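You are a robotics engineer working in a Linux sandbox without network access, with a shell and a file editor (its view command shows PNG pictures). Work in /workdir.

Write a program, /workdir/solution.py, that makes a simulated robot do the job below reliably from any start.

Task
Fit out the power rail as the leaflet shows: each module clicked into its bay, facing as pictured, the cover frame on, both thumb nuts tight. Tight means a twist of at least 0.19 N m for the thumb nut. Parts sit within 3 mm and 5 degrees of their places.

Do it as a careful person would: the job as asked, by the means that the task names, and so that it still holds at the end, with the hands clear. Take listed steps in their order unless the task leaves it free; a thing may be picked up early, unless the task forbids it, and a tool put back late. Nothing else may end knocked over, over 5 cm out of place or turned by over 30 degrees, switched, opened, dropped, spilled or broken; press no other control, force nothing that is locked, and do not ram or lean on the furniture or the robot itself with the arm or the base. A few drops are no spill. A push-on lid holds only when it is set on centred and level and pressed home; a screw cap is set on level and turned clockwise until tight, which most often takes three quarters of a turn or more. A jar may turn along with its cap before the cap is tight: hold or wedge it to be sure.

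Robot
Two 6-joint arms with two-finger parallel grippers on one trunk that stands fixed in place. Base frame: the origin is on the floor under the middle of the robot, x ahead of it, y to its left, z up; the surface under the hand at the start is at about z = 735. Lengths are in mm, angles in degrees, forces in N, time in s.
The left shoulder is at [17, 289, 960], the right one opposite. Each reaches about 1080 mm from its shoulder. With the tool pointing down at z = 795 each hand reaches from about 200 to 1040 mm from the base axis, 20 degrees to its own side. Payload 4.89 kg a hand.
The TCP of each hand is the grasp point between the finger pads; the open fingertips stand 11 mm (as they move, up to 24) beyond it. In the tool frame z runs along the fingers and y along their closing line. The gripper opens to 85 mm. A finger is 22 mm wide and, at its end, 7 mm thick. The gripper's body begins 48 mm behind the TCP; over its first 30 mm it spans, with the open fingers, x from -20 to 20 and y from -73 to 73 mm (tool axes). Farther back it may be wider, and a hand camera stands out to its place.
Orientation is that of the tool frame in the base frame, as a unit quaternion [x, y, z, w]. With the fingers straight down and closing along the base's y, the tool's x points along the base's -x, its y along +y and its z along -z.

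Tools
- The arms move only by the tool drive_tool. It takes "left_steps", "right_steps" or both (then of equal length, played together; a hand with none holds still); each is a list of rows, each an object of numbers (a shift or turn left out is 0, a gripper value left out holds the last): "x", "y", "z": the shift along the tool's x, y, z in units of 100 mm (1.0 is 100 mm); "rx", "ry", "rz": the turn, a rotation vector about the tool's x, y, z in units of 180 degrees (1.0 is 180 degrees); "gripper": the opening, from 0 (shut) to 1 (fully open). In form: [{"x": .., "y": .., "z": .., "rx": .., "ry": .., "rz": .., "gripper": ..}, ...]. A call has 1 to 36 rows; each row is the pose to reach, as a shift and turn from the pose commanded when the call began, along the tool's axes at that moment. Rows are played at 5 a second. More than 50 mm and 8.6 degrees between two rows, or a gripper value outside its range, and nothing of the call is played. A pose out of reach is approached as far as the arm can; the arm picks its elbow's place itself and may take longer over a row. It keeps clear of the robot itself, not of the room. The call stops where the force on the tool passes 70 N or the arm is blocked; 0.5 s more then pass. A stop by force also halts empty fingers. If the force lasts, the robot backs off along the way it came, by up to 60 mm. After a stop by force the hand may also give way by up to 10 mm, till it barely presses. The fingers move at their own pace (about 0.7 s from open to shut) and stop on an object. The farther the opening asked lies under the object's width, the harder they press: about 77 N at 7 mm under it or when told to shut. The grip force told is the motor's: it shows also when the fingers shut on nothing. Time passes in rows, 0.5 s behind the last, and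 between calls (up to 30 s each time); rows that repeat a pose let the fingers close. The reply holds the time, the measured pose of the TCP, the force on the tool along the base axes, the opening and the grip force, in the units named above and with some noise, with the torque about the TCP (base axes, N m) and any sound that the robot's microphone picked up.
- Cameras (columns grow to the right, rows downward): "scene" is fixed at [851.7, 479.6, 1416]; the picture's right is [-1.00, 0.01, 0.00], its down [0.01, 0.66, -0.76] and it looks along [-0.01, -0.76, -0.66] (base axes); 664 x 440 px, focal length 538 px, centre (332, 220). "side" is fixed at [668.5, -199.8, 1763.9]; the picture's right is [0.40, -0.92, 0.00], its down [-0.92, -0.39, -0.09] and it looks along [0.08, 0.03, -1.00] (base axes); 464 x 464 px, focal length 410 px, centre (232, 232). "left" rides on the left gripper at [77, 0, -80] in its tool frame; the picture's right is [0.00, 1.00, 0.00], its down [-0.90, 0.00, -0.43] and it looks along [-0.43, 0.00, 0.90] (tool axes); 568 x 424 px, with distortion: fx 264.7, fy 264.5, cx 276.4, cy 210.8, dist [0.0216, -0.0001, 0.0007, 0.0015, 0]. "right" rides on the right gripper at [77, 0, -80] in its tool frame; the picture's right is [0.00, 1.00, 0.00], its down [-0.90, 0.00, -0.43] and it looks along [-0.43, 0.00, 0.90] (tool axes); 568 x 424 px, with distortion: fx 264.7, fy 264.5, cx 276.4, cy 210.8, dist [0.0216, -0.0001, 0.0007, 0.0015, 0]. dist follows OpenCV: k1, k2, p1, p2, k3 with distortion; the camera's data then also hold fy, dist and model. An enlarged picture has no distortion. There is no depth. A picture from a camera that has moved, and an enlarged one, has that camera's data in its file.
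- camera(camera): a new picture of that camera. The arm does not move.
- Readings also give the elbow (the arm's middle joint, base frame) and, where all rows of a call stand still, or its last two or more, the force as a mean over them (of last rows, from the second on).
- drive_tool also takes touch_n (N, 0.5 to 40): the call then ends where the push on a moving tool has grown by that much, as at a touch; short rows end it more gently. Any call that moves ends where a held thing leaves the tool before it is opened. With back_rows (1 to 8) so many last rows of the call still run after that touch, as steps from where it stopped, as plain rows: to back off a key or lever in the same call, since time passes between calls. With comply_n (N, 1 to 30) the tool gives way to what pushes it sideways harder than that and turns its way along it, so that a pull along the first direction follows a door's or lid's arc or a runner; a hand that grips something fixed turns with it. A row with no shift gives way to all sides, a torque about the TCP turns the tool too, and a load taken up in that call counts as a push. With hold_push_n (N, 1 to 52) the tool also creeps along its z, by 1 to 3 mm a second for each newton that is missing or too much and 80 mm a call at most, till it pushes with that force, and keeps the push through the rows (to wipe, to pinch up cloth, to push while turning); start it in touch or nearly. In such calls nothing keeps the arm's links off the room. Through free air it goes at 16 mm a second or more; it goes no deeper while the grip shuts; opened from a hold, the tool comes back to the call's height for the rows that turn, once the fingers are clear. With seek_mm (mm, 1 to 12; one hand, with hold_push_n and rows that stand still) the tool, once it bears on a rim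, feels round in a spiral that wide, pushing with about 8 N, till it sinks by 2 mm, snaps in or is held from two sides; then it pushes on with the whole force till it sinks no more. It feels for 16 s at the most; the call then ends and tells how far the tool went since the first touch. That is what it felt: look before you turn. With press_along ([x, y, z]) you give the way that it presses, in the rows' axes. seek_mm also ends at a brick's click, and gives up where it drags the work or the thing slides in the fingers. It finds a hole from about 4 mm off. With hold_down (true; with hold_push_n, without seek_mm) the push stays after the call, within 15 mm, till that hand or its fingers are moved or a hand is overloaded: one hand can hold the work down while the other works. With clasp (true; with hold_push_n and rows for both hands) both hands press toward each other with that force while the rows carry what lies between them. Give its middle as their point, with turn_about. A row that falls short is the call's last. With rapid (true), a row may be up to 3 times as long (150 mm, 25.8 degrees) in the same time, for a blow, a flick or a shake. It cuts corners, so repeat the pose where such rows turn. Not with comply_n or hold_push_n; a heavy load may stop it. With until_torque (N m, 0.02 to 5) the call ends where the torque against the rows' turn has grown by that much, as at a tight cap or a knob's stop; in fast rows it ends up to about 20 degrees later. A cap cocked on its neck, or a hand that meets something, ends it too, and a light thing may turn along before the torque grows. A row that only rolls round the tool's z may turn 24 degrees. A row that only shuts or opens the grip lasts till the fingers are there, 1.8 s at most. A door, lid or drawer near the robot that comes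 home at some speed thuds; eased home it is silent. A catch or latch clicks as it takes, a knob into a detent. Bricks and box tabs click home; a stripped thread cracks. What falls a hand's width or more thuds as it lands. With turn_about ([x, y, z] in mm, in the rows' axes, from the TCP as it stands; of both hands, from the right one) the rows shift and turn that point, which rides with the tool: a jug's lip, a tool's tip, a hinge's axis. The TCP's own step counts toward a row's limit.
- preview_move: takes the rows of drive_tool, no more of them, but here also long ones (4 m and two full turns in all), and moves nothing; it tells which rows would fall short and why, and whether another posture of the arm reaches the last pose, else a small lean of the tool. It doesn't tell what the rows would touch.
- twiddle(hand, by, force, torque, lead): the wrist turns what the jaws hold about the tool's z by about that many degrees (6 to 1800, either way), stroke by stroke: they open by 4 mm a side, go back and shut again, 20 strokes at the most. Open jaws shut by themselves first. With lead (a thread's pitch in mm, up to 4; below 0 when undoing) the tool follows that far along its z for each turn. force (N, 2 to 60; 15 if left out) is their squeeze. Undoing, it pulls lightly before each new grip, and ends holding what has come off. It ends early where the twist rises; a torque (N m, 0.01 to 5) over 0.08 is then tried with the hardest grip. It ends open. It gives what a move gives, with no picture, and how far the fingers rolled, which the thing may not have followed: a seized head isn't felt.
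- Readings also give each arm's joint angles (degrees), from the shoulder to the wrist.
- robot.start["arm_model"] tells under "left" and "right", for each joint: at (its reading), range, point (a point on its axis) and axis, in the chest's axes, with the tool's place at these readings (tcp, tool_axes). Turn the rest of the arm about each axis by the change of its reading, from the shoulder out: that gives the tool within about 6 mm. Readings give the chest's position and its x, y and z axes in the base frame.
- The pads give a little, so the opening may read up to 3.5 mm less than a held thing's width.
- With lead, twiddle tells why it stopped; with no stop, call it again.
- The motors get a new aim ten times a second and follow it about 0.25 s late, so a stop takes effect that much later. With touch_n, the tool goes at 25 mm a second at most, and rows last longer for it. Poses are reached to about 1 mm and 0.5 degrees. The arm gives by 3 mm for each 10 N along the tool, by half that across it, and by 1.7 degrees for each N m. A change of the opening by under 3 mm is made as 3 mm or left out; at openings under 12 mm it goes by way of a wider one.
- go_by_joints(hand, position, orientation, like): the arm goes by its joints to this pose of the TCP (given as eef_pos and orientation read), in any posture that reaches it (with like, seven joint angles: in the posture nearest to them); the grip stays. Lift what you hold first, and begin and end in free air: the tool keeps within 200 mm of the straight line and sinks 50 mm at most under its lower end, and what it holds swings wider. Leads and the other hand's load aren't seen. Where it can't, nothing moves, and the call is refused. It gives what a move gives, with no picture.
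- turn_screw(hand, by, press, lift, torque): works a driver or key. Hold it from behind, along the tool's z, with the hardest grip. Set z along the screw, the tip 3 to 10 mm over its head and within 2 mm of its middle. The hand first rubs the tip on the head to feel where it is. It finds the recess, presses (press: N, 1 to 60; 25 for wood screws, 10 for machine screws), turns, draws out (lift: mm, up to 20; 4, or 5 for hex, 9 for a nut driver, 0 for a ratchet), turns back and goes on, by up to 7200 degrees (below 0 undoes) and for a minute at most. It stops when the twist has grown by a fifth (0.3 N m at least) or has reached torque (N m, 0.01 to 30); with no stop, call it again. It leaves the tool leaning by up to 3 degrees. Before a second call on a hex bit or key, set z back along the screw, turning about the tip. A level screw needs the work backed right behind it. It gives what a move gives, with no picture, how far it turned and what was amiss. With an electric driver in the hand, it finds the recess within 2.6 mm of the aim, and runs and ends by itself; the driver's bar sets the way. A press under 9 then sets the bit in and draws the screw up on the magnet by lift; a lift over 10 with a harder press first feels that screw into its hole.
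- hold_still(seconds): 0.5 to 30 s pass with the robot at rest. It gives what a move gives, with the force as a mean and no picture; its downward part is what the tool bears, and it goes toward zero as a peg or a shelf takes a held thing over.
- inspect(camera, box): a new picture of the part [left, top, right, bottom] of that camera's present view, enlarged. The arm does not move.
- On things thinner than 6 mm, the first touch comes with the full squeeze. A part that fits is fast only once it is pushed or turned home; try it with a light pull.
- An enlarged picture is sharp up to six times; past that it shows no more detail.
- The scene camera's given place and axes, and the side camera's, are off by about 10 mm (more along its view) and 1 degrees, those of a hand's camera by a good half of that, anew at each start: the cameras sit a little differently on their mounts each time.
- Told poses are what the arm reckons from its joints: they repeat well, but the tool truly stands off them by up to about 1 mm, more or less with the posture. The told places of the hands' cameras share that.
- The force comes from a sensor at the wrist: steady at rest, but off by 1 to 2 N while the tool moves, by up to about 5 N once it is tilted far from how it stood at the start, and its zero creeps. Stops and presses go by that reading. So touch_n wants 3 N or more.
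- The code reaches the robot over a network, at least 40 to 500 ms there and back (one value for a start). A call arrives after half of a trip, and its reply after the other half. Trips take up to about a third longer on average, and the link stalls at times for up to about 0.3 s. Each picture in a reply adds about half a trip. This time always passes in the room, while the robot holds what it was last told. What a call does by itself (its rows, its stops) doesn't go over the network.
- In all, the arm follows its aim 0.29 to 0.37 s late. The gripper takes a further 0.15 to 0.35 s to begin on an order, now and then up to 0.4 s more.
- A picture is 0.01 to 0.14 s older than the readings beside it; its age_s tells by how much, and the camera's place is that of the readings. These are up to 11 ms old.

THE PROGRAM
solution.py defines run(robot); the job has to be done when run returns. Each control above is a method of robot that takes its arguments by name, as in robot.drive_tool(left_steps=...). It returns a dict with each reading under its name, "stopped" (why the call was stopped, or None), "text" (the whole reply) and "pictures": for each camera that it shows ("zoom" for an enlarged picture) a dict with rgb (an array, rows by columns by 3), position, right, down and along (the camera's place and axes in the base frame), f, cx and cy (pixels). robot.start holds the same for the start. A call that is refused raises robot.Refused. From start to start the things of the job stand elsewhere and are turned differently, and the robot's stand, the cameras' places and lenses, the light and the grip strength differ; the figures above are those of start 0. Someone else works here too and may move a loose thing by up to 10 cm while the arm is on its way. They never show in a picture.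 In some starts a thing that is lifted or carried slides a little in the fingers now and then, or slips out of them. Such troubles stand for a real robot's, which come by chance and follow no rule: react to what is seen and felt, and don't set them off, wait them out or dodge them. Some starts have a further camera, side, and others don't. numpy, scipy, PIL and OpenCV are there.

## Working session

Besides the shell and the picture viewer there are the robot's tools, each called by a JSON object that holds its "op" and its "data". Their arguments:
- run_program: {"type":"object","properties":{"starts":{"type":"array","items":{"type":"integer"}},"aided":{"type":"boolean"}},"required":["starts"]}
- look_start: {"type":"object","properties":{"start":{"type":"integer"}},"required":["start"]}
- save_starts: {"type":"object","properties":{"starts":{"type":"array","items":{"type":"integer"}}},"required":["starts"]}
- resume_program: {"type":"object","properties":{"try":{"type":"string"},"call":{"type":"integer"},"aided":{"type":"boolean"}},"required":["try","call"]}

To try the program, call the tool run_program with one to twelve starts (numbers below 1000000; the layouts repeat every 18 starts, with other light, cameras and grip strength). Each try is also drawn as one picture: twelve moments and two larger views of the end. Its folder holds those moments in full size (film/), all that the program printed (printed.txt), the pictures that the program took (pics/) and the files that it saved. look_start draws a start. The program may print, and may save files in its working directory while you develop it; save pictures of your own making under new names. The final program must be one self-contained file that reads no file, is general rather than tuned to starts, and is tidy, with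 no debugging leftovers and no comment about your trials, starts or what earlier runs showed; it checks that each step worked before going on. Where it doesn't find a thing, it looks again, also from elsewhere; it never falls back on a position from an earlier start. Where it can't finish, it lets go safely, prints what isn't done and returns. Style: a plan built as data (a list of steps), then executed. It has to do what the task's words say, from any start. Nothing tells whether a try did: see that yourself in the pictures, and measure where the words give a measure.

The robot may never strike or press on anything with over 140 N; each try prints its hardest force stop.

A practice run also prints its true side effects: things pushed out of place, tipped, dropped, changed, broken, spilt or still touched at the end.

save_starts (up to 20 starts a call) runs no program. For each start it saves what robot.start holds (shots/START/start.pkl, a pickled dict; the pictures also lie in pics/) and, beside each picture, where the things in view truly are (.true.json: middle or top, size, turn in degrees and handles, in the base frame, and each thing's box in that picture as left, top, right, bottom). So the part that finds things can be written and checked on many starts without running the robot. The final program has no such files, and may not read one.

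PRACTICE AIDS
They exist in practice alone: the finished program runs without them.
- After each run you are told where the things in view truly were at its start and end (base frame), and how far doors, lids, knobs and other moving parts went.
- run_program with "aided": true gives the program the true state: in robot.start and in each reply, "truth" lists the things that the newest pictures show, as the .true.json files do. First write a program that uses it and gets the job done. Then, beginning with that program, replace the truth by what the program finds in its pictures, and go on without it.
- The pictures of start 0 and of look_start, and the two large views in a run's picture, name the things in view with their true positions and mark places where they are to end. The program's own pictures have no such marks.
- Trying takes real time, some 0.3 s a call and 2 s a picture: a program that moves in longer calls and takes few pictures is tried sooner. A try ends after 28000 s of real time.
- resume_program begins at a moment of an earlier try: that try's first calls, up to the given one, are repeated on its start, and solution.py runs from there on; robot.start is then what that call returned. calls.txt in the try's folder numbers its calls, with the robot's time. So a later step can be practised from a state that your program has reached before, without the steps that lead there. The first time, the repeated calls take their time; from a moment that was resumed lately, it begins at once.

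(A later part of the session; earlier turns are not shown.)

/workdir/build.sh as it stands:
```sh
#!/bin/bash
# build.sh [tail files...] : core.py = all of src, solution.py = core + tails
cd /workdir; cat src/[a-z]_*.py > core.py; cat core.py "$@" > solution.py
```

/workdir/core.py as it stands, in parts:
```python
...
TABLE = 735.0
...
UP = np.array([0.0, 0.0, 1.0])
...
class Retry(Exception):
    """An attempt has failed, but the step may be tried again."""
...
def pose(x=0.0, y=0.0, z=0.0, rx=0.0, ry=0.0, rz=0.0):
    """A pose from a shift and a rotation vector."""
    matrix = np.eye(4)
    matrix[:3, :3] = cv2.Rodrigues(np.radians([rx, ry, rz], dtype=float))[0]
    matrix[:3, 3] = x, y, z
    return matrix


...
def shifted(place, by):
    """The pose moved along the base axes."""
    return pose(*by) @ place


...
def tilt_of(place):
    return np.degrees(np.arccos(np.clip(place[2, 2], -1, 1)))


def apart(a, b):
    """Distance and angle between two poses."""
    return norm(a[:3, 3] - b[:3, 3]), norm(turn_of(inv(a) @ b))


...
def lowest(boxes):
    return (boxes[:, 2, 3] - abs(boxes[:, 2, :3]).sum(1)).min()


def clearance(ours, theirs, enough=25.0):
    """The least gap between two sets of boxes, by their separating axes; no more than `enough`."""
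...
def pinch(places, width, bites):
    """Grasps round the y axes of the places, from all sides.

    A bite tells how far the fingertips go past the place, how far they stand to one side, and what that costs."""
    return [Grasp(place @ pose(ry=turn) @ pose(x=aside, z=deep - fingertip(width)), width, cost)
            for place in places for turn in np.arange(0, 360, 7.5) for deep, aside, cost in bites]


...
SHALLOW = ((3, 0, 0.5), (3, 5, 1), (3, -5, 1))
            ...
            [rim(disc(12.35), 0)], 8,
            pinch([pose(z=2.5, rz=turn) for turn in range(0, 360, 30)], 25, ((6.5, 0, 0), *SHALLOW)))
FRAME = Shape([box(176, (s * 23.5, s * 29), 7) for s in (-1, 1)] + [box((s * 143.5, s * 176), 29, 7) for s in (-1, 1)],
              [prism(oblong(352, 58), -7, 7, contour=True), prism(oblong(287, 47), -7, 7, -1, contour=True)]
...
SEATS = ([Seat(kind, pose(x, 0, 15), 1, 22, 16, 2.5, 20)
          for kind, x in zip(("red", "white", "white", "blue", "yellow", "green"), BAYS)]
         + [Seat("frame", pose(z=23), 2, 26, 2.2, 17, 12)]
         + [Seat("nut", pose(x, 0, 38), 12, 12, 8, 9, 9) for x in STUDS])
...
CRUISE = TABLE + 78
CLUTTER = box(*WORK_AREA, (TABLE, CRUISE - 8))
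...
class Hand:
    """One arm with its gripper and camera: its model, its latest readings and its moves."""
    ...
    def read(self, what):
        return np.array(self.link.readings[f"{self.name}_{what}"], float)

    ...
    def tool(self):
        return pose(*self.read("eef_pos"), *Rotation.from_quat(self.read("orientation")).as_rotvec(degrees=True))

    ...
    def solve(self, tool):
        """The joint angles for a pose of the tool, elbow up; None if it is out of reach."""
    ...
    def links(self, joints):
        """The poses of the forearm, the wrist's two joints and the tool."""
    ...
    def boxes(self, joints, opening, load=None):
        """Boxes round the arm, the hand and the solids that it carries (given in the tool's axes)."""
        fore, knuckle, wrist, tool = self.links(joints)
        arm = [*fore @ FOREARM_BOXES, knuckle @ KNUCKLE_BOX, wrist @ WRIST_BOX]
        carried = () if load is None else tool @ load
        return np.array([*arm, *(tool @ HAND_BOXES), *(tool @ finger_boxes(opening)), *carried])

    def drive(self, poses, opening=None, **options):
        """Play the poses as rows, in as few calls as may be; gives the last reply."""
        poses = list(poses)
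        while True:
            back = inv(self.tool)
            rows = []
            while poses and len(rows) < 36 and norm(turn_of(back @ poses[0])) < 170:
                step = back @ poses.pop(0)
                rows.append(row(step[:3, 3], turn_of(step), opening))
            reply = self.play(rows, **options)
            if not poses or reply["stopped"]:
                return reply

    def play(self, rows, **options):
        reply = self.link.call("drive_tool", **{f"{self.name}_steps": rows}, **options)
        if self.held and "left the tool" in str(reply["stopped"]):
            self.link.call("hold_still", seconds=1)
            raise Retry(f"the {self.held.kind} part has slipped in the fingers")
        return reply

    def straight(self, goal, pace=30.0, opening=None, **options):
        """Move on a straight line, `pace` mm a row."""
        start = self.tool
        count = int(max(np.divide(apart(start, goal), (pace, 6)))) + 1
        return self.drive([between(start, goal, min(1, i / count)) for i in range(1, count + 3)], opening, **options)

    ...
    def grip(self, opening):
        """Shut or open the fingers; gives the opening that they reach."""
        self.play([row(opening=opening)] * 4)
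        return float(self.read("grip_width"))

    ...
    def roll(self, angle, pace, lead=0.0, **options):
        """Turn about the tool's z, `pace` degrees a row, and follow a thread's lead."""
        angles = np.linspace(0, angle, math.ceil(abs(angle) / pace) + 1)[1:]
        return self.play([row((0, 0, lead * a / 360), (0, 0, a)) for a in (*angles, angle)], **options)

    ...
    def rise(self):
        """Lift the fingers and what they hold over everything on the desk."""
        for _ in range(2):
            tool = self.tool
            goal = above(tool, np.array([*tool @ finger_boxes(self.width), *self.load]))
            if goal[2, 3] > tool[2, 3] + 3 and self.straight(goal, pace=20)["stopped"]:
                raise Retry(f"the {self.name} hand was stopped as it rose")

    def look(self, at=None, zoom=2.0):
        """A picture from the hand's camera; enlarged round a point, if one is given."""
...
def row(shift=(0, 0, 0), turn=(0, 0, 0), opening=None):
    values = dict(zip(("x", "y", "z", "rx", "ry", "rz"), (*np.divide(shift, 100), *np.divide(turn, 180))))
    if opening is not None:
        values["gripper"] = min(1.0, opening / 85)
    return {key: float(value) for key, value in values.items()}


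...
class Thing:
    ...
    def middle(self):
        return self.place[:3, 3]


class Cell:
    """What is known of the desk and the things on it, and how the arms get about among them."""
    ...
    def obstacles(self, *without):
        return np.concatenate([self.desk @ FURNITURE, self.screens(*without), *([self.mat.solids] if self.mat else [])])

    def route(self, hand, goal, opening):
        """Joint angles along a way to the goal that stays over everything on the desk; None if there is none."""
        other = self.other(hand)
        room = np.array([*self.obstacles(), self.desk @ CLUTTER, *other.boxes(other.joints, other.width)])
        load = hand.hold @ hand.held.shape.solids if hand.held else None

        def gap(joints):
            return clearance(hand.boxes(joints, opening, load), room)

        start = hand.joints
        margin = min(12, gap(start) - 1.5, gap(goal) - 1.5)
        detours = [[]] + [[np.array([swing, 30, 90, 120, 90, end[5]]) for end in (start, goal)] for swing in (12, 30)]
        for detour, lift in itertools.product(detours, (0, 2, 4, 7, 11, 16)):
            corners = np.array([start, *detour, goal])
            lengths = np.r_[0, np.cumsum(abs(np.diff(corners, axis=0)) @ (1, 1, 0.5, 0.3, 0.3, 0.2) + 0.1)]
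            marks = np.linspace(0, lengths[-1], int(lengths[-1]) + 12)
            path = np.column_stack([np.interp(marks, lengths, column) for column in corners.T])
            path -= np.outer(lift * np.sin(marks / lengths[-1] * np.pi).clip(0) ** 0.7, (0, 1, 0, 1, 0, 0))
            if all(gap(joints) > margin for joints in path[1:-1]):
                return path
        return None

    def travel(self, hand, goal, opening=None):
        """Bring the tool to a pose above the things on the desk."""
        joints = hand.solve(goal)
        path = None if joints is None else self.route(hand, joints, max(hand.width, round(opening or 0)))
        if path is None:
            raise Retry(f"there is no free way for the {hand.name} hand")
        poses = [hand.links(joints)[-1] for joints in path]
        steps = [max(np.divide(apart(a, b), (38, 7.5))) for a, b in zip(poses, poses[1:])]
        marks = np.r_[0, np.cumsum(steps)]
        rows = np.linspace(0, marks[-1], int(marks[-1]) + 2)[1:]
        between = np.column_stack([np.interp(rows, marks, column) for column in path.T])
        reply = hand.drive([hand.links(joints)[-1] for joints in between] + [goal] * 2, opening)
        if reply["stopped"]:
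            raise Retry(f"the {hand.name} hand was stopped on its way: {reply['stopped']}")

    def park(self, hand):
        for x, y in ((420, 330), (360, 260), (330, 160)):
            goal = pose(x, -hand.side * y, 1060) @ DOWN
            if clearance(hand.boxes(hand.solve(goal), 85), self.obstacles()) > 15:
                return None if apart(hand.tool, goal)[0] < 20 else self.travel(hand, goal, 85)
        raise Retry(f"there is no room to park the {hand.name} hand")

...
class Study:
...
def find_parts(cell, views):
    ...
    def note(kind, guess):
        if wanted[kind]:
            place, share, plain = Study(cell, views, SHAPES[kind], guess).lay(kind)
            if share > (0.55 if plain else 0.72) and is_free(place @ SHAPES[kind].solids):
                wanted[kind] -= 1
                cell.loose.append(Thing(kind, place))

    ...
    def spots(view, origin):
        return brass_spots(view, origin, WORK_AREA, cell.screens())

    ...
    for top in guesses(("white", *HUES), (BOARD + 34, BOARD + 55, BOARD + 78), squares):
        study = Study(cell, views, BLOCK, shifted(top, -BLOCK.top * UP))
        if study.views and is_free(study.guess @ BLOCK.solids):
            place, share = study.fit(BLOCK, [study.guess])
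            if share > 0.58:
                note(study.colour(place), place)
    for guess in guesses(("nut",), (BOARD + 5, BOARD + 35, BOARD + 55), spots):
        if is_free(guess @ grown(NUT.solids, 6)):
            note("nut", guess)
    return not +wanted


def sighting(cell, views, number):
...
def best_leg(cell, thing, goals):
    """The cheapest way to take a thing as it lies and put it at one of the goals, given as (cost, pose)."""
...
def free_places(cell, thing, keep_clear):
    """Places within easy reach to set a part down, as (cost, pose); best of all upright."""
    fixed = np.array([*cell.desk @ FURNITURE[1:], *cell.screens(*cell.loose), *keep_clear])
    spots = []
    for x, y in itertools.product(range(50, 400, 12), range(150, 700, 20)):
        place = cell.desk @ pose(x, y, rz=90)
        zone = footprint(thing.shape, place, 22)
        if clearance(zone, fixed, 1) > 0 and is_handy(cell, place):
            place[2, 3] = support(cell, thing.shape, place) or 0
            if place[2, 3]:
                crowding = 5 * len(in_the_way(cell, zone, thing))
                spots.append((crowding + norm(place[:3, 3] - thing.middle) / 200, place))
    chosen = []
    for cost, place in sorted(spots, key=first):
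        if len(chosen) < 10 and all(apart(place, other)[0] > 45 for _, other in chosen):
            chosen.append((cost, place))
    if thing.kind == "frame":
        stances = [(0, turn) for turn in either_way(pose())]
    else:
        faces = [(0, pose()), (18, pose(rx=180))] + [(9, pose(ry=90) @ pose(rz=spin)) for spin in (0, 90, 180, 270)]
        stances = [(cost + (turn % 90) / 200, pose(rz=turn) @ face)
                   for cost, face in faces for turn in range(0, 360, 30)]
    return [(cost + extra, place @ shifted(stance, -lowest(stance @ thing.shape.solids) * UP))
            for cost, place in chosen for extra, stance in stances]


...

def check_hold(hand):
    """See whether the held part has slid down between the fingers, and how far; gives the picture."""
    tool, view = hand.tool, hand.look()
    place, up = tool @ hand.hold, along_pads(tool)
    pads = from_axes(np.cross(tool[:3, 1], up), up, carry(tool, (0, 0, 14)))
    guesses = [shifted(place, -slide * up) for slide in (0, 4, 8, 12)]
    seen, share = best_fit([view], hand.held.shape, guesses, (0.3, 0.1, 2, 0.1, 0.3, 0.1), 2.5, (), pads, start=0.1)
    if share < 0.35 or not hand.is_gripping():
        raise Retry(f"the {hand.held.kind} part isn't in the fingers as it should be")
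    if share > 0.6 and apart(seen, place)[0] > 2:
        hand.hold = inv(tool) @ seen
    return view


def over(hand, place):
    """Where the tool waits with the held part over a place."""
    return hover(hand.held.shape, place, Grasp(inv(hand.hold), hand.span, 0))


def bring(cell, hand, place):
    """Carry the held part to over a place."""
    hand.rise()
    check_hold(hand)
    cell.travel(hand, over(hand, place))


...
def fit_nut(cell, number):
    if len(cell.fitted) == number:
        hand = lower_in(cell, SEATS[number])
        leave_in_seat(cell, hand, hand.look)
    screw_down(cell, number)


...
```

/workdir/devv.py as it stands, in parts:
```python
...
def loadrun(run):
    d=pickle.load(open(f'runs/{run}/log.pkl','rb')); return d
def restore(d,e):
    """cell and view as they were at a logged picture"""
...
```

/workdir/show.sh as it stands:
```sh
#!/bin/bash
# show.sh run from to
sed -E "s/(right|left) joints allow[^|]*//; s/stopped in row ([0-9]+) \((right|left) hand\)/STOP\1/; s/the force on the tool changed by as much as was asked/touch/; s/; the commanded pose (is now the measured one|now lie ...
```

```bash
cd /workdir && cp -r src src_016 && python - <<'E'
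p='src/d_arm.py'; s=open(p).read()
s=s.replace('''    def drive(self, poses, opening=None, **options):''','''    def evenly(self, path, pace):
        """The tool's poses along a path of joint angles, no more than `pace` (mm, degrees) apart."""
        poses = [self.links(joints)[-1] for joints in path]
        marks = np.cumsum([0] + [max(np.divide(apart(a, b), pace)) for a, b in zip(poses, poses[1:])])
        rows = np.linspace(0, marks[-1], int(marks[-1]) + 2)
        return [self.links(joints)[-1] for joints in zip(*(np.interp(rows, marks, column) for column in path.T))]

    def drive(self, poses, opening=None, **options):''')
s=s.replace('''    def straight(self, goal, pace=30.0, opening=None, **options):''','''    def follow(self, poses, opening=None):
        """Go along a way that should be free."""
        stop = self.drive([*poses, poses[-1], poses[-1]], opening)["stopped"]
        if stop:
            raise Retry(f"the {self.name} hand was stopped on its way: {stop}")

    def straight(self, goal, pace=30.0, opening=None, **options):''')
open(p,'w').write(s)

p='src/e_cell.py'; s=open(p).read()
a=s.index('        poses = [hand.links(joints)[-1] for joints in path]'); b=s.index('    def park(')
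s=s[:a]+'''        hand.follow(hand.evenly(path, (38, 7.5))[1:], opening)

    def skim(self, hand, goal):
        """Carry the held part toward a pose of the tool, just clear of what lies on the way; tells whether it could."""
        room, load = self.room(hand), hand.hold @ hand.held.shape.solids

        def least_height(tool):
            for height in tool[2, 3] - lowest(tool @ load) + np.arange(TABLE + 10, CRUISE + 10, 4):
                joints = hand.solve(shifted(tool, (height - tool[2, 3]) * UP))
                if joints is not None and clearance(hand.boxes(joints, hand.width, load), room) > 9:
                    return height
            return math.inf

        poses = hand.evenly(np.linspace(hand.joints, hand.solve(goal), 40), (16, 6))
        rows = np.arange(len(poses))
        heights = (list(map(least_height, poses)) - 24 * (abs(rows - rows[:, None]) - 1).clip(0)).max(1)
        if heights.max() == math.inf:
            return False
        poses = [shifted(tool, (height - tool[2, 3]) * UP) for tool, height in zip(poses, heights)]
        hand.straight(poses[0], pace=12)
        hand.follow(poses[1:])
        return True

'''+s[b:]
s=s.replace('''    def route(self, hand, goal, opening):
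        """Joint angles along a way to the goal that stays over everything on the desk; None if there is none."""
        other = self.other(hand)
        room = np.array([*self.obstacles(), self.desk @ CLUTTER, *other.boxes(other.joints, other.width)])
''','''    def room(self, hand):
        """All that a hand must keep clear of."""
        other = self.other(hand)
        return np.concatenate([self.obstacles(), other.boxes(other.joints, other.width)])

    def route(self, hand, goal, opening):
        """Joint angles along a way to the goal that stays over everything on the desk; None if there is none."""
        room = np.array([*self.room(hand), self.desk @ CLUTTER])
''')
open(p,'w').write(s)

p='src/h_job.py'; s=open(p).read()
s=s.replace('''    """Carry the held part to over a place."""
    hand.rise()
    check_hold(hand)
    cell.travel(hand, over(hand, place))
''','''    """Carry the held part to over a place.  A nut is kept low, as it would bounce and roll away after a fall."""
    if hand.held.kind != "nut" or not cell.skim(hand, over(hand, place)):
        hand.rise()
        check_hold(hand)
        cell.travel(hand, over(hand, place))
''')
s=s.replace('''    check_hold(hand)
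    hand.straight(over(hand, place))
''','''    check_hold(hand)
''')
open(p,'w').write(s)

p='src/g_plan.py'; s=open(p).read()
s=s.replace('''        faces = [(0, pose()), (18, pose(rx=180))] + [(9, pose(ry=90) @ pose(rz=spin)) for spin in (0, 90, 180, 270)]
''','''        sides = ((9, 90), (12, 105)) if thing.kind == "nut" else ((9, 90),)  # a nut tips over onto its rim from 105
        faces = [(0, pose()), (30, pose(rx=180))]
        faces += [(cost, pose(ry=tilt) @ pose(rz=spin)) for cost, tilt in sides for spin in (0, 90, 180, 270)]
''')
open(p,'w').write(s)

p='src/b_shapes.py'; s=open(p).read()
s=s.replace('''            pinch([pose(z=2.5, rz=turn) for turn in range(0, 360, 30)], 25, ((6.5, 0, 0), *SHALLOW)))''','''            pinch([pose(z=2.5, rz=turn) for turn in range(0, 360, 30)], 25,
                  ((6.5, 0, 0), *SHALLOW, (1.7, 2, 1.5), (1.7, -2, 1.5))))''')
open(p,'w').write(s)

p='src/f_find.py'; s=open(p).read()
s=s.replace('''            note("nut", guess)
    return not +wanted''','''            note("nut", guess)
    for seat in SEATS[len(cell.fitted):]:
        note(seat.kind, shifted(cell.rail.place @ seat.pose, seat.rim * UP))
    return not +wanted''')
open(p,'w').write(s)
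E
./build.sh; cat > k36.py <<'E'
from devv import *
import core,sys
for run,n in (('016_start4',369),('016_start9',477),('016_start9',922),('016_start4',447)):
    d=loadrun(run); e=[e for e in d['log'] if e['n']>n][0]; c,v=restore(d,e)
    t=max((t for t in c.loose if t.kind=='nut'),key=lambda t:tilt_of(t.place))
    t0=time.process_time()
    leg=best_leg(c,t,free_places(c,t,()))
    print(run,n,'tilt',round(tilt_of(t.place)),'->',round(tilt_of(leg.goal)),'cost',round(leg.cost,1),leg.hand.name,'lean',round(180-tilt_of(t.place@leg.grasp.pose)),round(180-tilt_of(leg.goal@leg.grasp.pose)),'gc',leg.grasp.cost,t.middle.round(),leg.goal[:3,3].round(),'cpu',round(time.process_time()-t0,1))
E
python k36.py
```

```text
016_start4 369 tilt 180 -> 105 cost 19.6 right lean 15 60 gc 1.5 [ 596. -124.  743.] [ 641. -123.  749.] cpu 3.8
016_start9 477 tilt 180 -> 105 cost 19.5 right lean 15 60 gc 1.5 [ 704. -251.  743.] [ 701. -245.  749.] cpu 2.7
016_start9 922 tilt 90 -> 0 cost 6.2 right lean 60 30 gc 0.5 [ 691. -237.  747.] [ 688. -244.  743.] cpu 2.6
016_start4 447 tilt 180 -> 105 cost 19.5 right lean 15 60 gc 1.5 [ 636. -127.  743.] [ 641. -123.  749.] cpu 3.1
```

```bash
cd /workdir && python - <<'E'
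p='src/f_find.py'; s=open(p).read()
s=s.replace('''    for seat in SEATS[len(cell.fitted):]:
        note(''','''    for seat in SEATS[len(cell.fitted):][:1]:
        note(''')
open(p,'w').write(s)
p='src/g_plan.py'; s=open(p).read()
s=s.replace('''                spots.append((crowding + norm(place[:3, 3] - thing.middle) / 200, place))''','''                brink = max(0, 120 - x) / 60
                spots.append((crowding + brink + norm(place[:3, 3] - thing.middle) / 200, place))''')
open(p,'w').write(s)
E
cat >> dev_run.py <<'E'
_skim=Cell.skim
def _sk(self,hand,goal):
    r=_skim(self,hand,goal); note('skim',r,hand.tool[:3,3].round()); return r
Cell.skim=_sk
E
./build.sh; cat > k37.py <<'E'
from devv import *
import core,sys
def show(self,poses,opening=None): print('  ',[ (int(p[0,3]),int(p[1,3]),int(lowest(p@self.hold@self.held.shape.solids))) for p in poses])
Hand.follow=show; Hand.straight=lambda s,p,**k: show(s,[p])
for run,n in (('016_start4',369),('016_start9',922),('016_start3',548),('016_start5',419),('016_start10',340)):
    d=loadrun(run); e=[e for e in d['log'] if e['n']>n][0]; c,v=restore(d,e)
    t=max((t for t in c.loose if t.kind=='nut'),key=lambda t:tilt_of(t.place)); 
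    for h in c.hands: h.held=None
    if t.middle[2]>800: t.place[2,3]=743
    seat=SEATS[max(7,len(c.fitted))]
    for goals in (free_places(c,t,()),[(0,c.rail.place@seat.pose@pose(rz=30*i)) for i in range(12)]):
        leg=best_leg(c,t,goals)
        if not leg.hand: print('none'); continue
        h=leg.hand; tool=t.place@leg.grasp.pose; j=h.solve(tool); R_=dict(c.link.readings); R_[h.name+'_joint angles']=np.insert(j,2,0); R_[h.name+'_grip_width']=25; c.link.readings=R_
        h.held,h.hold,h.span=t,inv(leg.grasp.pose),25
        t0=time.process_time(); print(run,h.name,round(leg.cost,1),c.skim(h,over(h,leg.goal)),'cpu',round(time.process_time()-t0,1)); h.held=None
E
python k37.py
```

```text
   [(597, -127, 745)]
   [(600, -126, 745), (602, -125, 745), (604, -124, 745), (607, -123, 745), (609, -122, 745), (612, -121, 745), (614, -120, 745), (617, -120, 749), (620, -119, 749), (623, -119, 749), (625, -118, 749), (628, -118, 749), (631, -118, 749), (634, -117, 749), (638, -117, 749), (641, -117, 749), (644, -117, 748), (647, -118, 749), (651, -118, 749), (654, -118, 749), (658, -119, 749), (661, -120, 749), (665, -120, 749), (669, -121, 752), (673, -122, 753), (676, -123, 753), (680, -125, 749), (684, -126, 749), (688, -128, 749), (692, -129, 749), (696, -131, 749), (700, -133, 749), (704, -136, 749), (708, -138, 745), (712, -140, 745)]
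016_start4 right 20.0 True cpu 0.0
none
   [(708, -247, 747)]
   [(713, -247, 747), (718, -246, 746), (724, -246, 746), (729, -246, 750), (733, -246, 753), (737, -245, 753), (741, -245, 753), (743, -244, 753), (744, -244, 753), (744, -243, 753), (742, -243, 753), (738, -242, 753), (732, -242, 753), (726, -242, 753), (718, -242, 753), (710, -243, 753), (701, -243, 750)]
016_start9 right 6.2 True cpu 0.0
   [(708, -247, 747)]
   [(717, -255, 746), (727, -263, 754), (739, -272, 754), (751, -280, 754), (765, -288, 753), (779, -295, 753), (793, -302, 753), (807, -309, 756), (821, -315, 757), (835, -321, 773), (849, -326, 773), (862, -331, 788), (874, -336, 796), (886, -340, 800), (898, -344, 804), (909, -348, 808), (919, -351, 812), (929, -354, 813), (937, -357, 814)]
016_start9 right 6.1 True cpu 0.1
   [(934, -540, 745)]
   [(929, -533, 745), (924, -526, 745), (919, -519, 745), (912, -511, 745), (906, -504, 745), (899, -496, 757), (891, -488, 761), (884, -481, 761), (876, -473, 784), (867, -466, 788), (859, -458, 792), (850, -450, 793), (842, -443, 793), (833, -435, 769), (824, -428, 765), (815, -420, 761), (806, -413, 753)]
016_start3 right 5.7 True cpu 0.0
   [(934, -540, 745)]
   [(931, -528, 745), (928, -516, 745), (924, -504, 745), (920, -491, 753), (916, -479, 760), (912, -468, 768), (907, -456, 792), (902, -444, 804), (897, -433, 812), (891, -421, 813), (885, -410, 813)]
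016_start3 right 4.5 True cpu 0.0
   [(897, -381, 753)]
   [(901, -379, 753), (904, -376, 753), (907, -374, 753), (909, -372, 753), (912, -369, 753), (914, -367, 753), (916, -364, 753)]
016_start5 right 0.3 True cpu 0.0
   [(897, -381, 756)]
   [(891, -372, 772), (885, -363, 796), (878, -354, 797), (871, -345, 808), (863, -337, 809), (855, -328, 812), (847, -320, 813), (839, -311, 813)]
016_start5 right 0.2 True cpu 0.0
   [(975, 18, 772)]
   [(963, 18, 772), (950, 17, 753), (936, 15, 753), (922, 13, 753), (908, 10, 753), (893, 7, 753), (879, 3, 753), (864, 0, 753), (850, -4, 753), (835, -8, 753), (821, -13, 753)]
016_start10 right 6.4 True cpu 0.0
   [(975, 18, 777)]
   [(971, 11, 777), (967, 4, 776), (962, -2, 772), (957, -10, 764), (950, -17, 760), (944, -24, 756), (937, -32, 764), (929, -39, 788), (921, -46, 796), (913, -53, 800), (904, -60, 808), (895, -67, 812), (886, -74, 813), (877, -81, 813)]
016_start10 right 5.6 True cpu 0.1
```

```bash
cd /workdir && python mkresume.py dev_res.py "016_start4:369:steps(9)" && ./build.sh dev_run.py dev_res.py
```

```text
(no output)
```

{"op": "resume_program", "data": {"try": "016_start4", "call": 369, "aided": true}}

```text
start 4: the program ran to its end; ended at 1400 s after 272 calls; force stops 0; side effects: none; picture: runs/017_start4/film.png
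truly, at the start (base frame, mm): power rail middle [923.0, -265.0, 772.0], turned -90.0 degrees; cover frame middle [1033.0, -265.0, 750.0], turned -90.0 degrees; red switch module middle [831.0, -253.0, 762.0], turned 11.0 degrees; white outlet module middle [796.0, -30.0, 762.0], turned 35.0 degrees; white outlet module middle [928.0, -562.0, 754.0], turned -127.0 degrees; blue charger module middle [668.0, -200.0, 754.0], turned -97.0 degrees; yellow network module middle [737.0, -236.0, 760.0], turned 129.0 degrees; green video module middle [990.0, -30.0, 762.0], turned -29.0 degrees; thumb nut middle [673.0, -141.0, 743.0], turned 72.0 degrees; thumb nut middle [724.0, -479.0, 743.0], turned -78.0 degrees; red porch middle [788.0, 62.0, 761.0], turned -90.0 degrees; mast middle [783.0, 133.0, 768.0], turned 0.0 degrees; site sign middle [818.0, 195.0, 762.0], turned -90.0 degrees; model tree middle [818.0, 265.0, 769.0], turned -90.0 degrees; white roof middle [856.0, 133.0, 748.0], turned -90.0 degrees; green roof middle [866.0, 52.0, 748.0], turned -90.0 degrees
truly, at the end (base frame, mm): power rail middle [921.0, -278.0, 772.0], turned -81.0 degrees; cover frame middle [921.0, -277.0, 782.0], turned 99.0 degrees; red switch module middle [902.0, -159.0, 774.0], turned -81.0 degrees; white outlet module middle [909.0, -207.0, 774.0], turned -81.0 degrees; white outlet module middle [917.0, -254.0, 774.0], turned -81.0 degrees; blue charger module middle [924.0, -302.0, 774.0], turned -81.0 degrees; yellow network module middle [932.0, -349.0, 774.0], turned -81.0 degrees; green video module middle [939.0, -397.0, 774.0], turned -81.0 degrees; thumb nut middle [896.0, -120.0, 797.0], turned 118.0 degrees; thumb nut middle [945.0, -436.0, 797.0], turned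 -141.0 degrees
tighten the first thumb nut: the nut part is no longer where it was
```

```bash
cd /workdir; ./show.sh 017_start4 0 2000 150 | grep -vE "until_torque|hold_push_n': 4,|touch_n': (10|6|8)|^ rail at|sighting None|survey $|release ok"; cat runs/017_start4/printed.txt
```

```text
[369 775s] ===== tighten the first thumb nut
[373 784s] examine nut at [ 596.1 -124.1 743.2] err [ 0.1 -0.1 0.2] yaw 37.4/85.0 tilt 180.0/180
[375 792s] track nut at [ 596.3 -123.8 743.2] err [0.3 0.2 0.2] yaw 37.4/85.0 tilt 180.0/180 sh 1.00
[381 805s] take nut right lean 15 cost 1.5 w 24.9/25 j [ 14. 34. 116. 164. 84. -23.]
[383 812s] skim True [ 713. -140. 770.]
[384 812s] check_hold nut at [ 713.1 -122. 761. ] err [ 0.1 -0. -0. ] yaw -88.7/-13.0 tilt 105.1/105 sh 0.79 w 24.9
[385 814s] r {'touch_n': 4} -> [712.6, -140.5, 757.6] F [1.2, -0.3, 1.1] M [-0.11, 0.14, 0.08] w 24.9 STOP6: touch | stopped in row 6 (right hand): th
[391 826s] examine RETRY the nut part is no longer where it was
 nut at [ 724.1 -478.3 743. ] err [0.1 0.7 0. ] yaw -25.5/-78.0 tilt 0.0/0
 nut at [ 736.5 -126.3 747.7] err [ 0.5 0.7 -0.3] yaw 87.9/180.0 tilt 90.0/90
[411 866s] examine nut at [ 736.5 -126.5 747.5] err [ 0.5 0.5 -0.5] yaw 92.5/180.0 tilt 90.0/90
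[414 874s] track nut at [ 736.5 -126.6 747.5] err [ 0.5 0.4 -0.5] yaw 88.0/180.0 tilt 90.0/90 sh 0.87
[420 886s] take nut right lean 0 cost 0.5 w 25.5/25 j [ 13. 48. 80. 127. 90. 104.]
[422 892s] skim True [ 721. -122. 778.]
[423 892s] check_hold nut at [ 723.7 -122.5 757.5] err [ 0.7 -0.5 -0.5] yaw 45.1/-90.0 tilt 90.1/90 sh 0.93 w 25.5
[424 894s] r {'touch_n': 4} -> [721.9, -122.5, 768.3] F [1.1, -0.6, 0.3] M [0.09, 0.14, 0.05] w 25.5 STOP5: touch | stopped in row 5 (right hand): the
[430 905s] examine nut at [ 723.1 -126.1 747.6] err [ 0.1 -0.1 -0.4] yaw -0.5/-90.0 tilt 90.0/90
[432 914s] track nut at [ 722.9 -126.1 747.6] err [-0.1 -0.1 -0.4] yaw 3.6/-90.0 tilt 90.0/90 sh 0.69
[438 927s] take nut right lean 52 cost 0.5 w 24.9/25 j [ 19. 55. 109. 214. 105. -168.]
[441 936s] skim True [ 711. -123. 772.]
[442 936s] check_hold nut at [ 724.1 -122.9 753. ] err [0.1 0.1 2. ] yaw -0.0/45.0 tilt 0.4/2 sh 0.82 w 24.9
[443 938s] r {'touch_n': 4} -> [711.7, -122.7, 764.3] F [1.7, -0.9, -1.0] M [0.14, 0.05, 0.14] w 24.9 STOP5: touch | stopped in row 5 (right hand): th
[449 950s] examine nut at [ 724. -122.5 742.7] err [ 0. 0.5 -0.3] yaw 14.4/45.0 tilt 0.0/0
[451 956s] track nut at [ 724. -122.5 742.7] err [ 0. 0.5 -0.3] yaw 14.5/45.0 tilt 0.0/0 sh 0.94
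[457 968s] take nut right lean 0 cost 0 w 25.5/25 j [ 14. 47. 82. 129. 90. -1.]
[459 974s] skim True [ 895. -121. 840.]
[460 974s] check_hold nut at [ 895.3 -121.2 820.3] err [ 0.3 -0.2 -0.7] yaw 98.8/129.0 tilt 0.3/0 sh 0.92 w 25.5
[460 974s] track rail at [ 921. -278.5 772. ] err [-0. -0.5 0. ] yaw -81.0/-81.0 tilt 0.0/0 sh 0.80
[466 983s] r {'touch_n': 4} -> [895.3, -121.1, 822.3] F [1.1, -1.3, 0.8] M [0.13, 0.17, 0.03] w 25.5 STOP7: touch | stopped in row 7 (right hand): the
[467 986s] r {'hold_push_n': 9, } -> [895.5, -121, 822.2] F [-3.6, -3.7, 9.0] M [0.09, 0.27, 0.03] w 25.5 
[471 992s] sighting [-0.2 -0.2 5.8] sh 0.92 nut at [ 895.6 -120.2 802.8] err [ 0.6 -0.2 -0.2] yaw -81.0/129.0 tilt 0.0/0
[473 995s] track rail at [ 921. -278.1 772. ] err [-0. -0.1 0. ] yaw -80.9/-81.0 tilt 0.0/0 sh 0.77
[473 995s] sighting [-0.3 -0.2 5.2] sh 0.92 nut at [ 895.5 -119.9 802.2] err [ 0.5 0.1 -0.8] yaw -80.9/129.0 tilt 0.0/0
[534 1154s] tighten True M [ 0.07 -0.08 0.43]
[537 1158s] track rail at [ 921.3 -278.1 772. ] err [ 0.3 -0.1 0. ] yaw -81.0/-81.0 tilt 0.0/0 sh 0.88
[537 1158s] sighting [-0.2 -0. -0.5] sh 0.83 nut at [ 896.2 -119.9 796.5] err [ 0.2 0.1 -0.5] yaw -81.0/118.0 tilt 0.0/0
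[537 1158s] ===== tighten the second thumb nut
[541 1169s] examine nut at [ 724.6 -478.8 742.8] err [ 0.6 0.2 -0.2] yaw -53.2/-78.0 tilt 0.0/0
[543 1174s] track nut at [ 724.4 -478.6 742.9] err [ 0.4 0.4 -0.1] yaw -53.2/-78.0 tilt 0.0/0 sh 0.92
[549 1186s] take nut right lean 7 cost 0 w 25.5/25 j [-16. 39. 100. 146. 91. 7.]
[549 1186s] skim False [ 723. -477. 763.]
[551 1188s] check_hold nut at [ 724.8 -477.9 823.3] err [-0.2 0.1 0.3] yaw -53.4/-78.0 tilt 0.6/0 sh 0.83 w 25.5
[553 1191s] check_hold nut at [ 946.5 -435.8 824. ] err [ 0.5 0.2 -0. ] yaw -111.1/-136.0 tilt 0.2/1 sh 0.89 w 25.5
[553 1191s] track rail at [ 920.7 -277.5 772. ] err [-0.3 0.5 0. ] yaw -81.0/-81.0 tilt 0.0/0 sh 0.95
[559 1201s] r {'touch_n': 4} -> [945.6, -433.8, 823.0] F [1.5, -0.8, 0.1] M [0.05, 0.18, 0.0] w 25.2 STOP7: touch | stopped in row 7 (right hand): the
[560 1204s] r {'hold_push_n': 9, } -> [945.5, -433.7, 823.0] F [3, -2.2, 7.7] M [0.03, 0.34, -0.02] w 25.2 
[564 1210s] sighting [ 0.1 -0.1 6.2] sh 0.94 nut at [ 945.7 -435.7 803.2] err [-0.3 0.3 0.2] yaw -81.0/-134.0 tilt 0.0/0
[567 1218s] track rail at [ 920.5 -277.7 772. ] err [-0.5 0.3 0. ] yaw -81.0/-81.0 tilt 0.0/0 sh 0.59
[567 1218s] sighting [-0.1 -0.4 4.3] sh 0.98 nut at [ 945.3 -435.7 801.3] err [-0.7 0.3 -1.7] yaw -81.0/-134.0 tilt 0.0/0
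[637 1391s] tighten True M [-0.01 0.21 0.28]
[640 1394s] track rail at [ 920.3 -277.3 772. ] err [-0.7 0.7 0. ] yaw -81.1/-81.0 tilt 0.0/0 sh 0.81
[640 1394s] sighting [ 0. -0.2 -1.3] sh 0.85 nut at [ 945. -435.4 795.7] err [-0. 0.6 -1.3] yaw -81.1/-141.0 tilt 0.0/0
[640 1394s] ===== put the rail back
[640 1394s] ===== take the hands away
[641 1400s] cpu 26.369127415
tighten the first thumb nut: the nut part is no longer where it was
```

```bash
cd /workdir && for r in runs/016_start*; do echo -n "$r: "; awk '/=====/{s=$0; sub(/.*===== /,"",s); printf " |"} /track rail/{printf " %s",$NF}' $r/dev.txt; echo; done; for r in runs/016_start*; do grep -B1 "tighten True" $r/dev.txt | sed -E 's/\{.*\} -> \[[^]]*\] F \[[^]]*\]//; s/w 2.*//' | tr '\n' ' '; echo; done
```

```text
runs/016_start1:  | | 0.92 0.99 | 0.98 | 0.99 | 0.96 | 0.96 | 0.98 | 0.99 | 0.99 0.79 | 0.90 0.75 0.78 | 0.83 0.61 0.76 | 0.83 0.89 |
runs/016_start10:  | | 0.94 0.99 | 1.00 | 0.99 | 0.97 | 0.97 | 0.98 | 0.99 | 0.99 0.75 | 0.83 0.72 0.86 | 0.84 0.71 0.83 | 0.84 0.89 |
runs/016_start11:  | | 0.99 0.97 | 1.00 | 1.00 | 0.99 | 0.97 | 0.97 | 1.00 | 0.99 0.75 | 0.88 0.84 0.89 | 0.90 0.68 0.80 | 0.84 0.91 |
runs/016_start12:  | | 0.98 0.99 | 0.99 | 0.95 | 0.98 | 0.98 | 0.98 | 0.99 | 0.96 0.79 | 0.81 0.77 0.94 | 0.75 0.69 0.85 | 0.83 0.90 |
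runs/016_start13:  | | 0.99 0.99 | 0.98 | 1.00 | 0.98 | 0.98 | 0.99 | 0.98 | 0.99 0.80 | 0.82 0.78 0.86 | 0.81 0.74 0.81 | 0.85 0.90 |
runs/016_start2:  | | 0.99 0.99 | 0.97 | 0.97 | 0.95 | 0.96 | 0.99 | 1.00 | 0.99 0.72 | 0.94 0.71 0.88 | 0.76 0.65 0.78 | 0.86 0.90 |
runs/016_start3:  | | 0.98 1.00 | 0.99 | 0.99 | 0.97 | 0.98 | 0.97 | 0.98 | 0.97 | 0.84 0.85 0.91 |
runs/016_start4:  | | 0.94 0.99 | 0.97 | 0.97 | 0.98 | 0.96 | 0.96 | 0.98 | 0.95 0.82 |
runs/016_start5:  | | 0.86 0.99 | 0.97 | 0.94 | 0.95 | 0.93 | 0.99 | 0.99 | 0.90 0.74 | 0.95 0.65 0.73 | 0.86 0.87 0.83 | 0.89 0.85 |
runs/016_start6:  | | 0.95 0.99 | 1.00 | 1.00 | 0.90 | 0.97 | 0.98 | 0.99 | 0.99 0.72 | 0.70 0.82 0.91 | 0.81 0.69 0.82 | 0.85 0.91 |
runs/016_start7:  | | 0.97 0.99 | 0.99 | 0.98 | 0.95 | 0.96 | 0.94 | 0.94 | 0.94 0.75 | 0.93 0.75 0.79 | 0.79 0.69 0.85 | 0.82 0.86 |
runs/016_start9:  | | 0.98 0.99 | 0.97 | 0.97 | 0.98 | 0.97 | 0.97 | 0.99 | 1.00 0.70 | 0.82 0.84 0.88 | 0.71 0.67 0.77 | 0.85 0.90 |
[444 981s]     r  M [0.02, -0.07, -0.19]  [451 992s] tighten True M [ 0.25 -0.32  0.21] -- [569 1260s]     r  M [-0.02, -0.04, -0.16]  [575 1269s] tighten True M [-0.11  0.    0.28] 
[435 1091s]     r  M [-0.09, -0.06, -0.18]  [447 1111s] tighten True M [-0.12 -0.07  0.28] -- [538 1355s]     r  M [-0.11, -0.03, -0.16]  [548 1374s] tighten True M [-0.17  0.05  0.22] 
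[419 1066s]     r  M [-0.02, 0.13, -0.1]  [429 1086s] tighten True M [ 0.   -0.1   0.28] -- [524 1344s]     r  M [-0.14, -0.05, -0.13]  [534 1362s] tighten True M [-0.01 -0.09  0.34] 
[423 932s]     r  M [0.02, 0.23, 0.03]  [434 950s] tighten True M [0.18 0.1  0.39] -- [547 1207s]     r  M [0.13, 0.16, -0.04]  [557 1223s] tighten True M [0.11 0.13 0.27] 
[508 1250s]     r  M [-0.01, 0.12, -0.05]  [517 1265s] tighten True M [0.02 0.14 0.22] -- [631 1549s]     r  M [-0.04, -0.01, -0.12]  [638 1561s] tighten True M [-0.07  0.13  0.18] 
[466 1100s]     r  M [0.03, 0.04, -0.09]  [476 1117s] tighten True M [-0.15  0.07  0.22] -- [583 1374s]     r  M [0.03, 0.03, -0.05]  [594 1393s] tighten True M [ 0.04 -0.2   0.35] 
[524 1337s]     r  M [-0.02, -0.04, -0.02]  [534 1358s] tighten True M [-0.13  0.09  0.31] 

[536 1371s]     r  M [0.07, -0.02, -0.09]  [544 1386s] tighten True M [-0.25  0.05  0.23] -- [629 1621s]     r  M [-0.08, -0.1, -0.06]  [641 1644s] tighten True M [ 0.2  -0.29  0.53] 
[453 973s]     r  M [0.01, 0.0, -0.06]  [464 990s] tighten True M [ 0.02 -0.04  0.4 ] -- [560 1203s]     r  M [-0.04, 0.04, -0.09]  [567 1213s] tighten True M [-0.19  0.06  0.22] 
[425 1040s]     r  M [-0.01, 0.13, -0.15]  [432 1053s] tighten True M [-0.16  0.24  0.32] -- [520 1280s]     r  M [-0.11, 0.18, -0.13]  [530 1299s] tighten True M [-0.16  0.09  0.37] 
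[427 916s]     r  M [0.19, -0.05, -0.18]  [437 930s] tighten True M [ 0.27 -0.14  0.32] -- [1022 2195s]     r  M [0.15, 0.05, -0.09]  [1032 2211s] tighten True M [0.2  0.06 0.28] 
```

```bash
cd /workdir && cat > /tmp/code.txt <<'E'
import sys
G=fit_nut.__globals__
def yaw(h):
    h.look(); return [(t['yaw'],t['centre'][2]) for t in cell.link.truth if 'nut' in t['name'] and t['centre'][2]>790]
def probe(h):
    note('TRUTH',[t for t in cell.link.truth if 'nut' in t['name']])
    for goal in (0.25,0.35,0.5,0.8,1.2):
        note('open',h.read('moment'),yaw(h)); j0=h.joints[5]
        h.grip(0); note('grip',h.read('moment'),h.read('ft_force'),h.read('grip_force'))
        out=[]
        for i in range(25):
            r=h.roll(2,3); a=h.read('moment')[2]
            h.play([row()]*3); b=h.read('moment')[2]
            out.append((round(float(h.joints[5]-j0),1),float(a),float(b)))
            if r.get('heard'): out.append(r['heard'])
            if min(a,b)>goal: break
        note('curve',out,yaw(h))
        h.grip(37)
    return True
G['tighten']=probe
cell.loose=[t for t in cell.loose if t.middle[1]<-300]
fit_nut(cell,7)
E
python mkresume.py dev_res.py "016_start4:369:$(cat /tmp/code.txt)" && ./build.sh dev_run.py dev_res.py
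```

```text
(no output)
```

{"op": "resume_program", "data": {"try": "016_start4", "call": 369, "aided": true}}

```text
start 4: the program ran to its end; ended at 1236 s after 289 calls; force stops 0; side effects: none; picture: runs/018_start4/film.png
truly, at the start (base frame, mm): power rail middle [923.0, -265.0, 772.0], turned -90.0 degrees; cover frame middle [1033.0, -265.0, 750.0], turned -90.0 degrees; red switch module middle [831.0, -253.0, 762.0], turned 11.0 degrees; white outlet module middle [796.0, -30.0, 762.0], turned 35.0 degrees; white outlet module middle [928.0, -562.0, 754.0], turned -127.0 degrees; blue charger module middle [668.0, -200.0, 754.0], turned -97.0 degrees; yellow network module middle [737.0, -236.0, 760.0], turned 129.0 degrees; green video module middle [990.0, -30.0, 762.0], turned -29.0 degrees; thumb nut middle [673.0, -141.0, 743.0], turned 72.0 degrees; thumb nut middle [724.0, -479.0, 743.0], turned -78.0 degrees; red porch middle [788.0, 62.0, 761.0], turned -90.0 degrees; mast middle [783.0, 133.0, 768.0], turned 0.0 degrees; site sign middle [818.0, 195.0, 762.0], turned -90.0 degrees; model tree middle [818.0, 265.0, 769.0], turned -90.0 degrees; white roof middle [856.0, 133.0, 748.0], turned -90.0 degrees; green roof middle [866.0, 52.0, 748.0], turned -90.0 degrees
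truly, at the end (base frame, mm): power rail middle [919.0, -279.0, 772.0], turned -82.0 degrees; cover frame middle [919.0, -278.0, 782.0], turned 98.0 degrees; red switch module middle [902.0, -160.0, 774.0], turned -82.0 degrees; white outlet module middle [909.0, -207.0, 774.0], turned -81.0 degrees; white outlet module middle [916.0, -255.0, 774.0], turned -82.0 degrees; blue charger module middle [923.0, -302.0, 774.0], turned -81.0 degrees; yellow network module middle [930.0, -350.0, 774.0], turned -81.0 degrees; green video module middle [937.0, -397.0, 774.0], turned -81.0 degrees; thumb nut middle [596.0, -124.0, 743.0], turned 85.0 degrees; thumb nut middle [896.0, -120.0, 797.0], turned -10.0 degrees; beige work board middle [919.0, -265.0, 739.0], turned -90.0 degrees; green roof middle [866.0, 52.0, 748.0], turned -90.0 degrees; orange bridge storey middle [1003.0, 50.0, 753.0], turned 0.0 degrees; red porch middle [788.0, 62.0, 761.0], turned -90.0 degrees; white roof middle [856.0, 133.0, 748.0], turned -90.0 degrees; grey podium middle [996.0, 133.0, 755.0], turned 0.0 degrees
```

```bash
cd /workdir; ./show.sh 018_start4 0 2000 900 | grep -E "until_torque|TRUTH|open|grip \[|curve" | sed 's/| stopped.*//'; cat runs/018_start4/printed.txt
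```

```text
[405 847s] r {'until_torque': 0.1} -> [895.3, -121.2, 820.3] F [1.6, -0.7, -0.5] M [0.08, 0.21, -0.01] w 24.9 
[412 865s] r {'until_torque': 0.1} -> [895.9, -120.2, 819.3] F [-2.1, -3, -0.2] M [0.08, 0.2, 0.04] w 24.9 
[419 882s] r {'until_torque': 0.1} -> [895.5, -120.7, 820.4] F [4, -2.5, 1.1] M [0.14, 0.14, 0.03] w 24.9 
[426 901s] r {'until_torque': 0.1} -> [896.1, -119.9, 819.7] F [0.6, 2, 0.1] M [0.21, 0.15, 0.01] w 24.9 
[433 919s] r {'until_torque': 0.1} -> [895.9, -120.4, 819.9] F [0.8, -1.1, -0.6] M [0.12, 0.15, 0.02] w 24.9 
[440 939s] r {'until_torque': 0.1} -> [896.1, -120.1, 820.2] F [1.3, -0.8, -0.2] M [0.11, 0.15, -0.01] w 24.9 
[447 956s] r {'until_torque': 0.1} -> [896.1, -120.4, 820.3] F [1.1, -0.6, -0.1] M [0.07, 0.16, -0.01] w 24.9 
[454 974s] r {'until_torque': 0.1} -> [896.2, -119.9, 819.0] F [2, 0.3, -0.8] M [0.05, 0.2, -0.05] w 24.9 STOP26: the torque grew by the amount asked 
[459 983s] TRUTH [{'name': 'thumb nut', 'centre': [596, -124, 743.0], 'size': [26, 26, 16.0], 'yaw': 85, 'tilt': 180, 'foot_top_z': [735, 751.0]}, {'name': 'thumb nut', 'centre': [896, -120, 803.0], 'size': [26, 26, 16.0], 'yaw': 46, 'tilt': 0, 'foot_top_z': [795, 811.0]}]
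[460 983s] open [0.11 0.13 0. ] [(46, 797.0)]
[461 986s] grip [0.05 0.23 0.02] [ 0.3 -1.5 0.7] 68.7
[476 1004s] curve [(1.8, 0.22, 0.14), (3.7, 0.21, 0.13), (5.6, 0.26, 0.14), (7.4, 0.26, 0.16), (9.4, 0.32, 0.18), (11.6, 0.37, 0.22), (13.5, 0.5, 0.27)] [(32, 797.0)]
[478 1006s] open [0.07 0.22 0.03] [(32, 797.0)]
[479 1008s] grip [0.14 0.03 0.07] [ 1.9 -0.6 -0.2] 68.5
[492 1023s] curve [(1.5, 0.41, 0.26), (3.3, 0.47, 0.32), (5.5, 0.54, 0.29), (7.3, 0.6, 0.29), (9.3, 0.59, 0.32), (11.4, 0.67, 0.39)] [(21, 797.0)]
[494 1026s] open [0.03 0.23 0.03] [(21, 797.0)]
[495 1028s] grip [0.13 0.11 0.02] [ 0.5 -0.7 1.1] 68.7
[546 1091s] curve [(1.4, 0.65, 0.36), (3.4, 0.63, 0.32), (5.4, 0.58, 0.36), (7.4, 0.56, 0.34), (9.3, 0.52, 0.34), (11.3, 0.5, 0.32), (13.3, 0.46, 0.31), (15.5, 0.44, 0.28), (17.6, 0.39, 0.28), (19.6, 0.34, 0.25), (21.4, 0.3, 0.22), (23.6, 0.27, 0.2), (25.6, 0.23, 0.18), (27.6, 0.22, 0.15), (29.5, 0.33, 0.29), (31.4, 0.46, 0.26), (33.5, 0.47, 0.28), (35.4, 0.58, 0.36), (37.4, 0.66, 0.39), (39.3, 0.63, 0.4), (41.2, 0.62, 0.36), (43.1, 0.65, 0.43), (45.1, 0.62, 0.38), (47, 0.56, 0.41), (49.2, 0.58, 0.28)] [(6, 797.0)]
[548 1093s] open [0.07 0.16 0.02] [(6, 797.0)]
[549 1096s] grip [-0.11 0.04 0.1 ] [-0.4 -0.4 1.4] 68.7
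[600 1160s] curve [(1.4, 0.6, 0.36), (3.4, 0.48, 0.31), (5.5, 0.48, 0.24), (7.7, 0.41, 0.28), (9.3, 0.33, 0.17), (11.5, 0.34, 0.22), (14, 0.25, 0.2), (15.8, 0.21, 0.12), (17.7, 0.21, 0.04), (19.5, 0.32, 0.11), (21.9, 0.48, 0.27), (23.5, 0.44, 0.23), (25.5, 0.55, 0.34), (27.5, 0.68, 0.26), (29.5, 0.59, 0.25), (31.4, 0.49, 0.25), (33.6, 0.27, 0.25), (35.7, 0.6, 0.25), (37.7, 0.51, 0.26), (39.8, 0.5, 0.2), (41.6, 0.38, 0.19), (44, 0.39, 0.06), (46, 0.23, 0.05), (48, 0.25, 0.15), (50.1, 0.2, 0.07)] [(-2, 797.0)]
[602 1163s] open [0.02 0.12 0.02] [(-2, 797.0)]
[603 1165s] grip [-0.45 -0.01 -0.05] [-1.6 -2.5 0.8] 68.4
[654 1230s] curve [(1.9, 0.21, -0.1), (3.9, 0.15, -0.13), (6, 0.05, 0.08), (7.5, 0.47, 0.26), (9.3, 0.61, 0.38), (11.3, 0.59, 0.26), (13.3, 0.67, 0.44), (15.2, 0.65, 0.5), (17.2, 0.73, 0.31), (19.2, 0.51, 0.29), (21.3, 0.54, 0.4), (23.4, 0.49, 0.19), (25.5, 0.43, 0.23), (27.6, 0.49, 0.14), (29.4, 0.34, 0.2), (31.8, 0.35, 0.09), (33.8, 0.33, 0.2), (35.9, 0.22, 0.09), (38, 0.17, -0.05), (40, 0.27, 0.08), (41.6, 0.34, 0.09), (43.4, 0.47, 0.37), (45.3, 0.61, 0.42), (47.2, 0.62, 0.4), (49.1, 0.7, 0.45)] [(-10, 797.0)]
```

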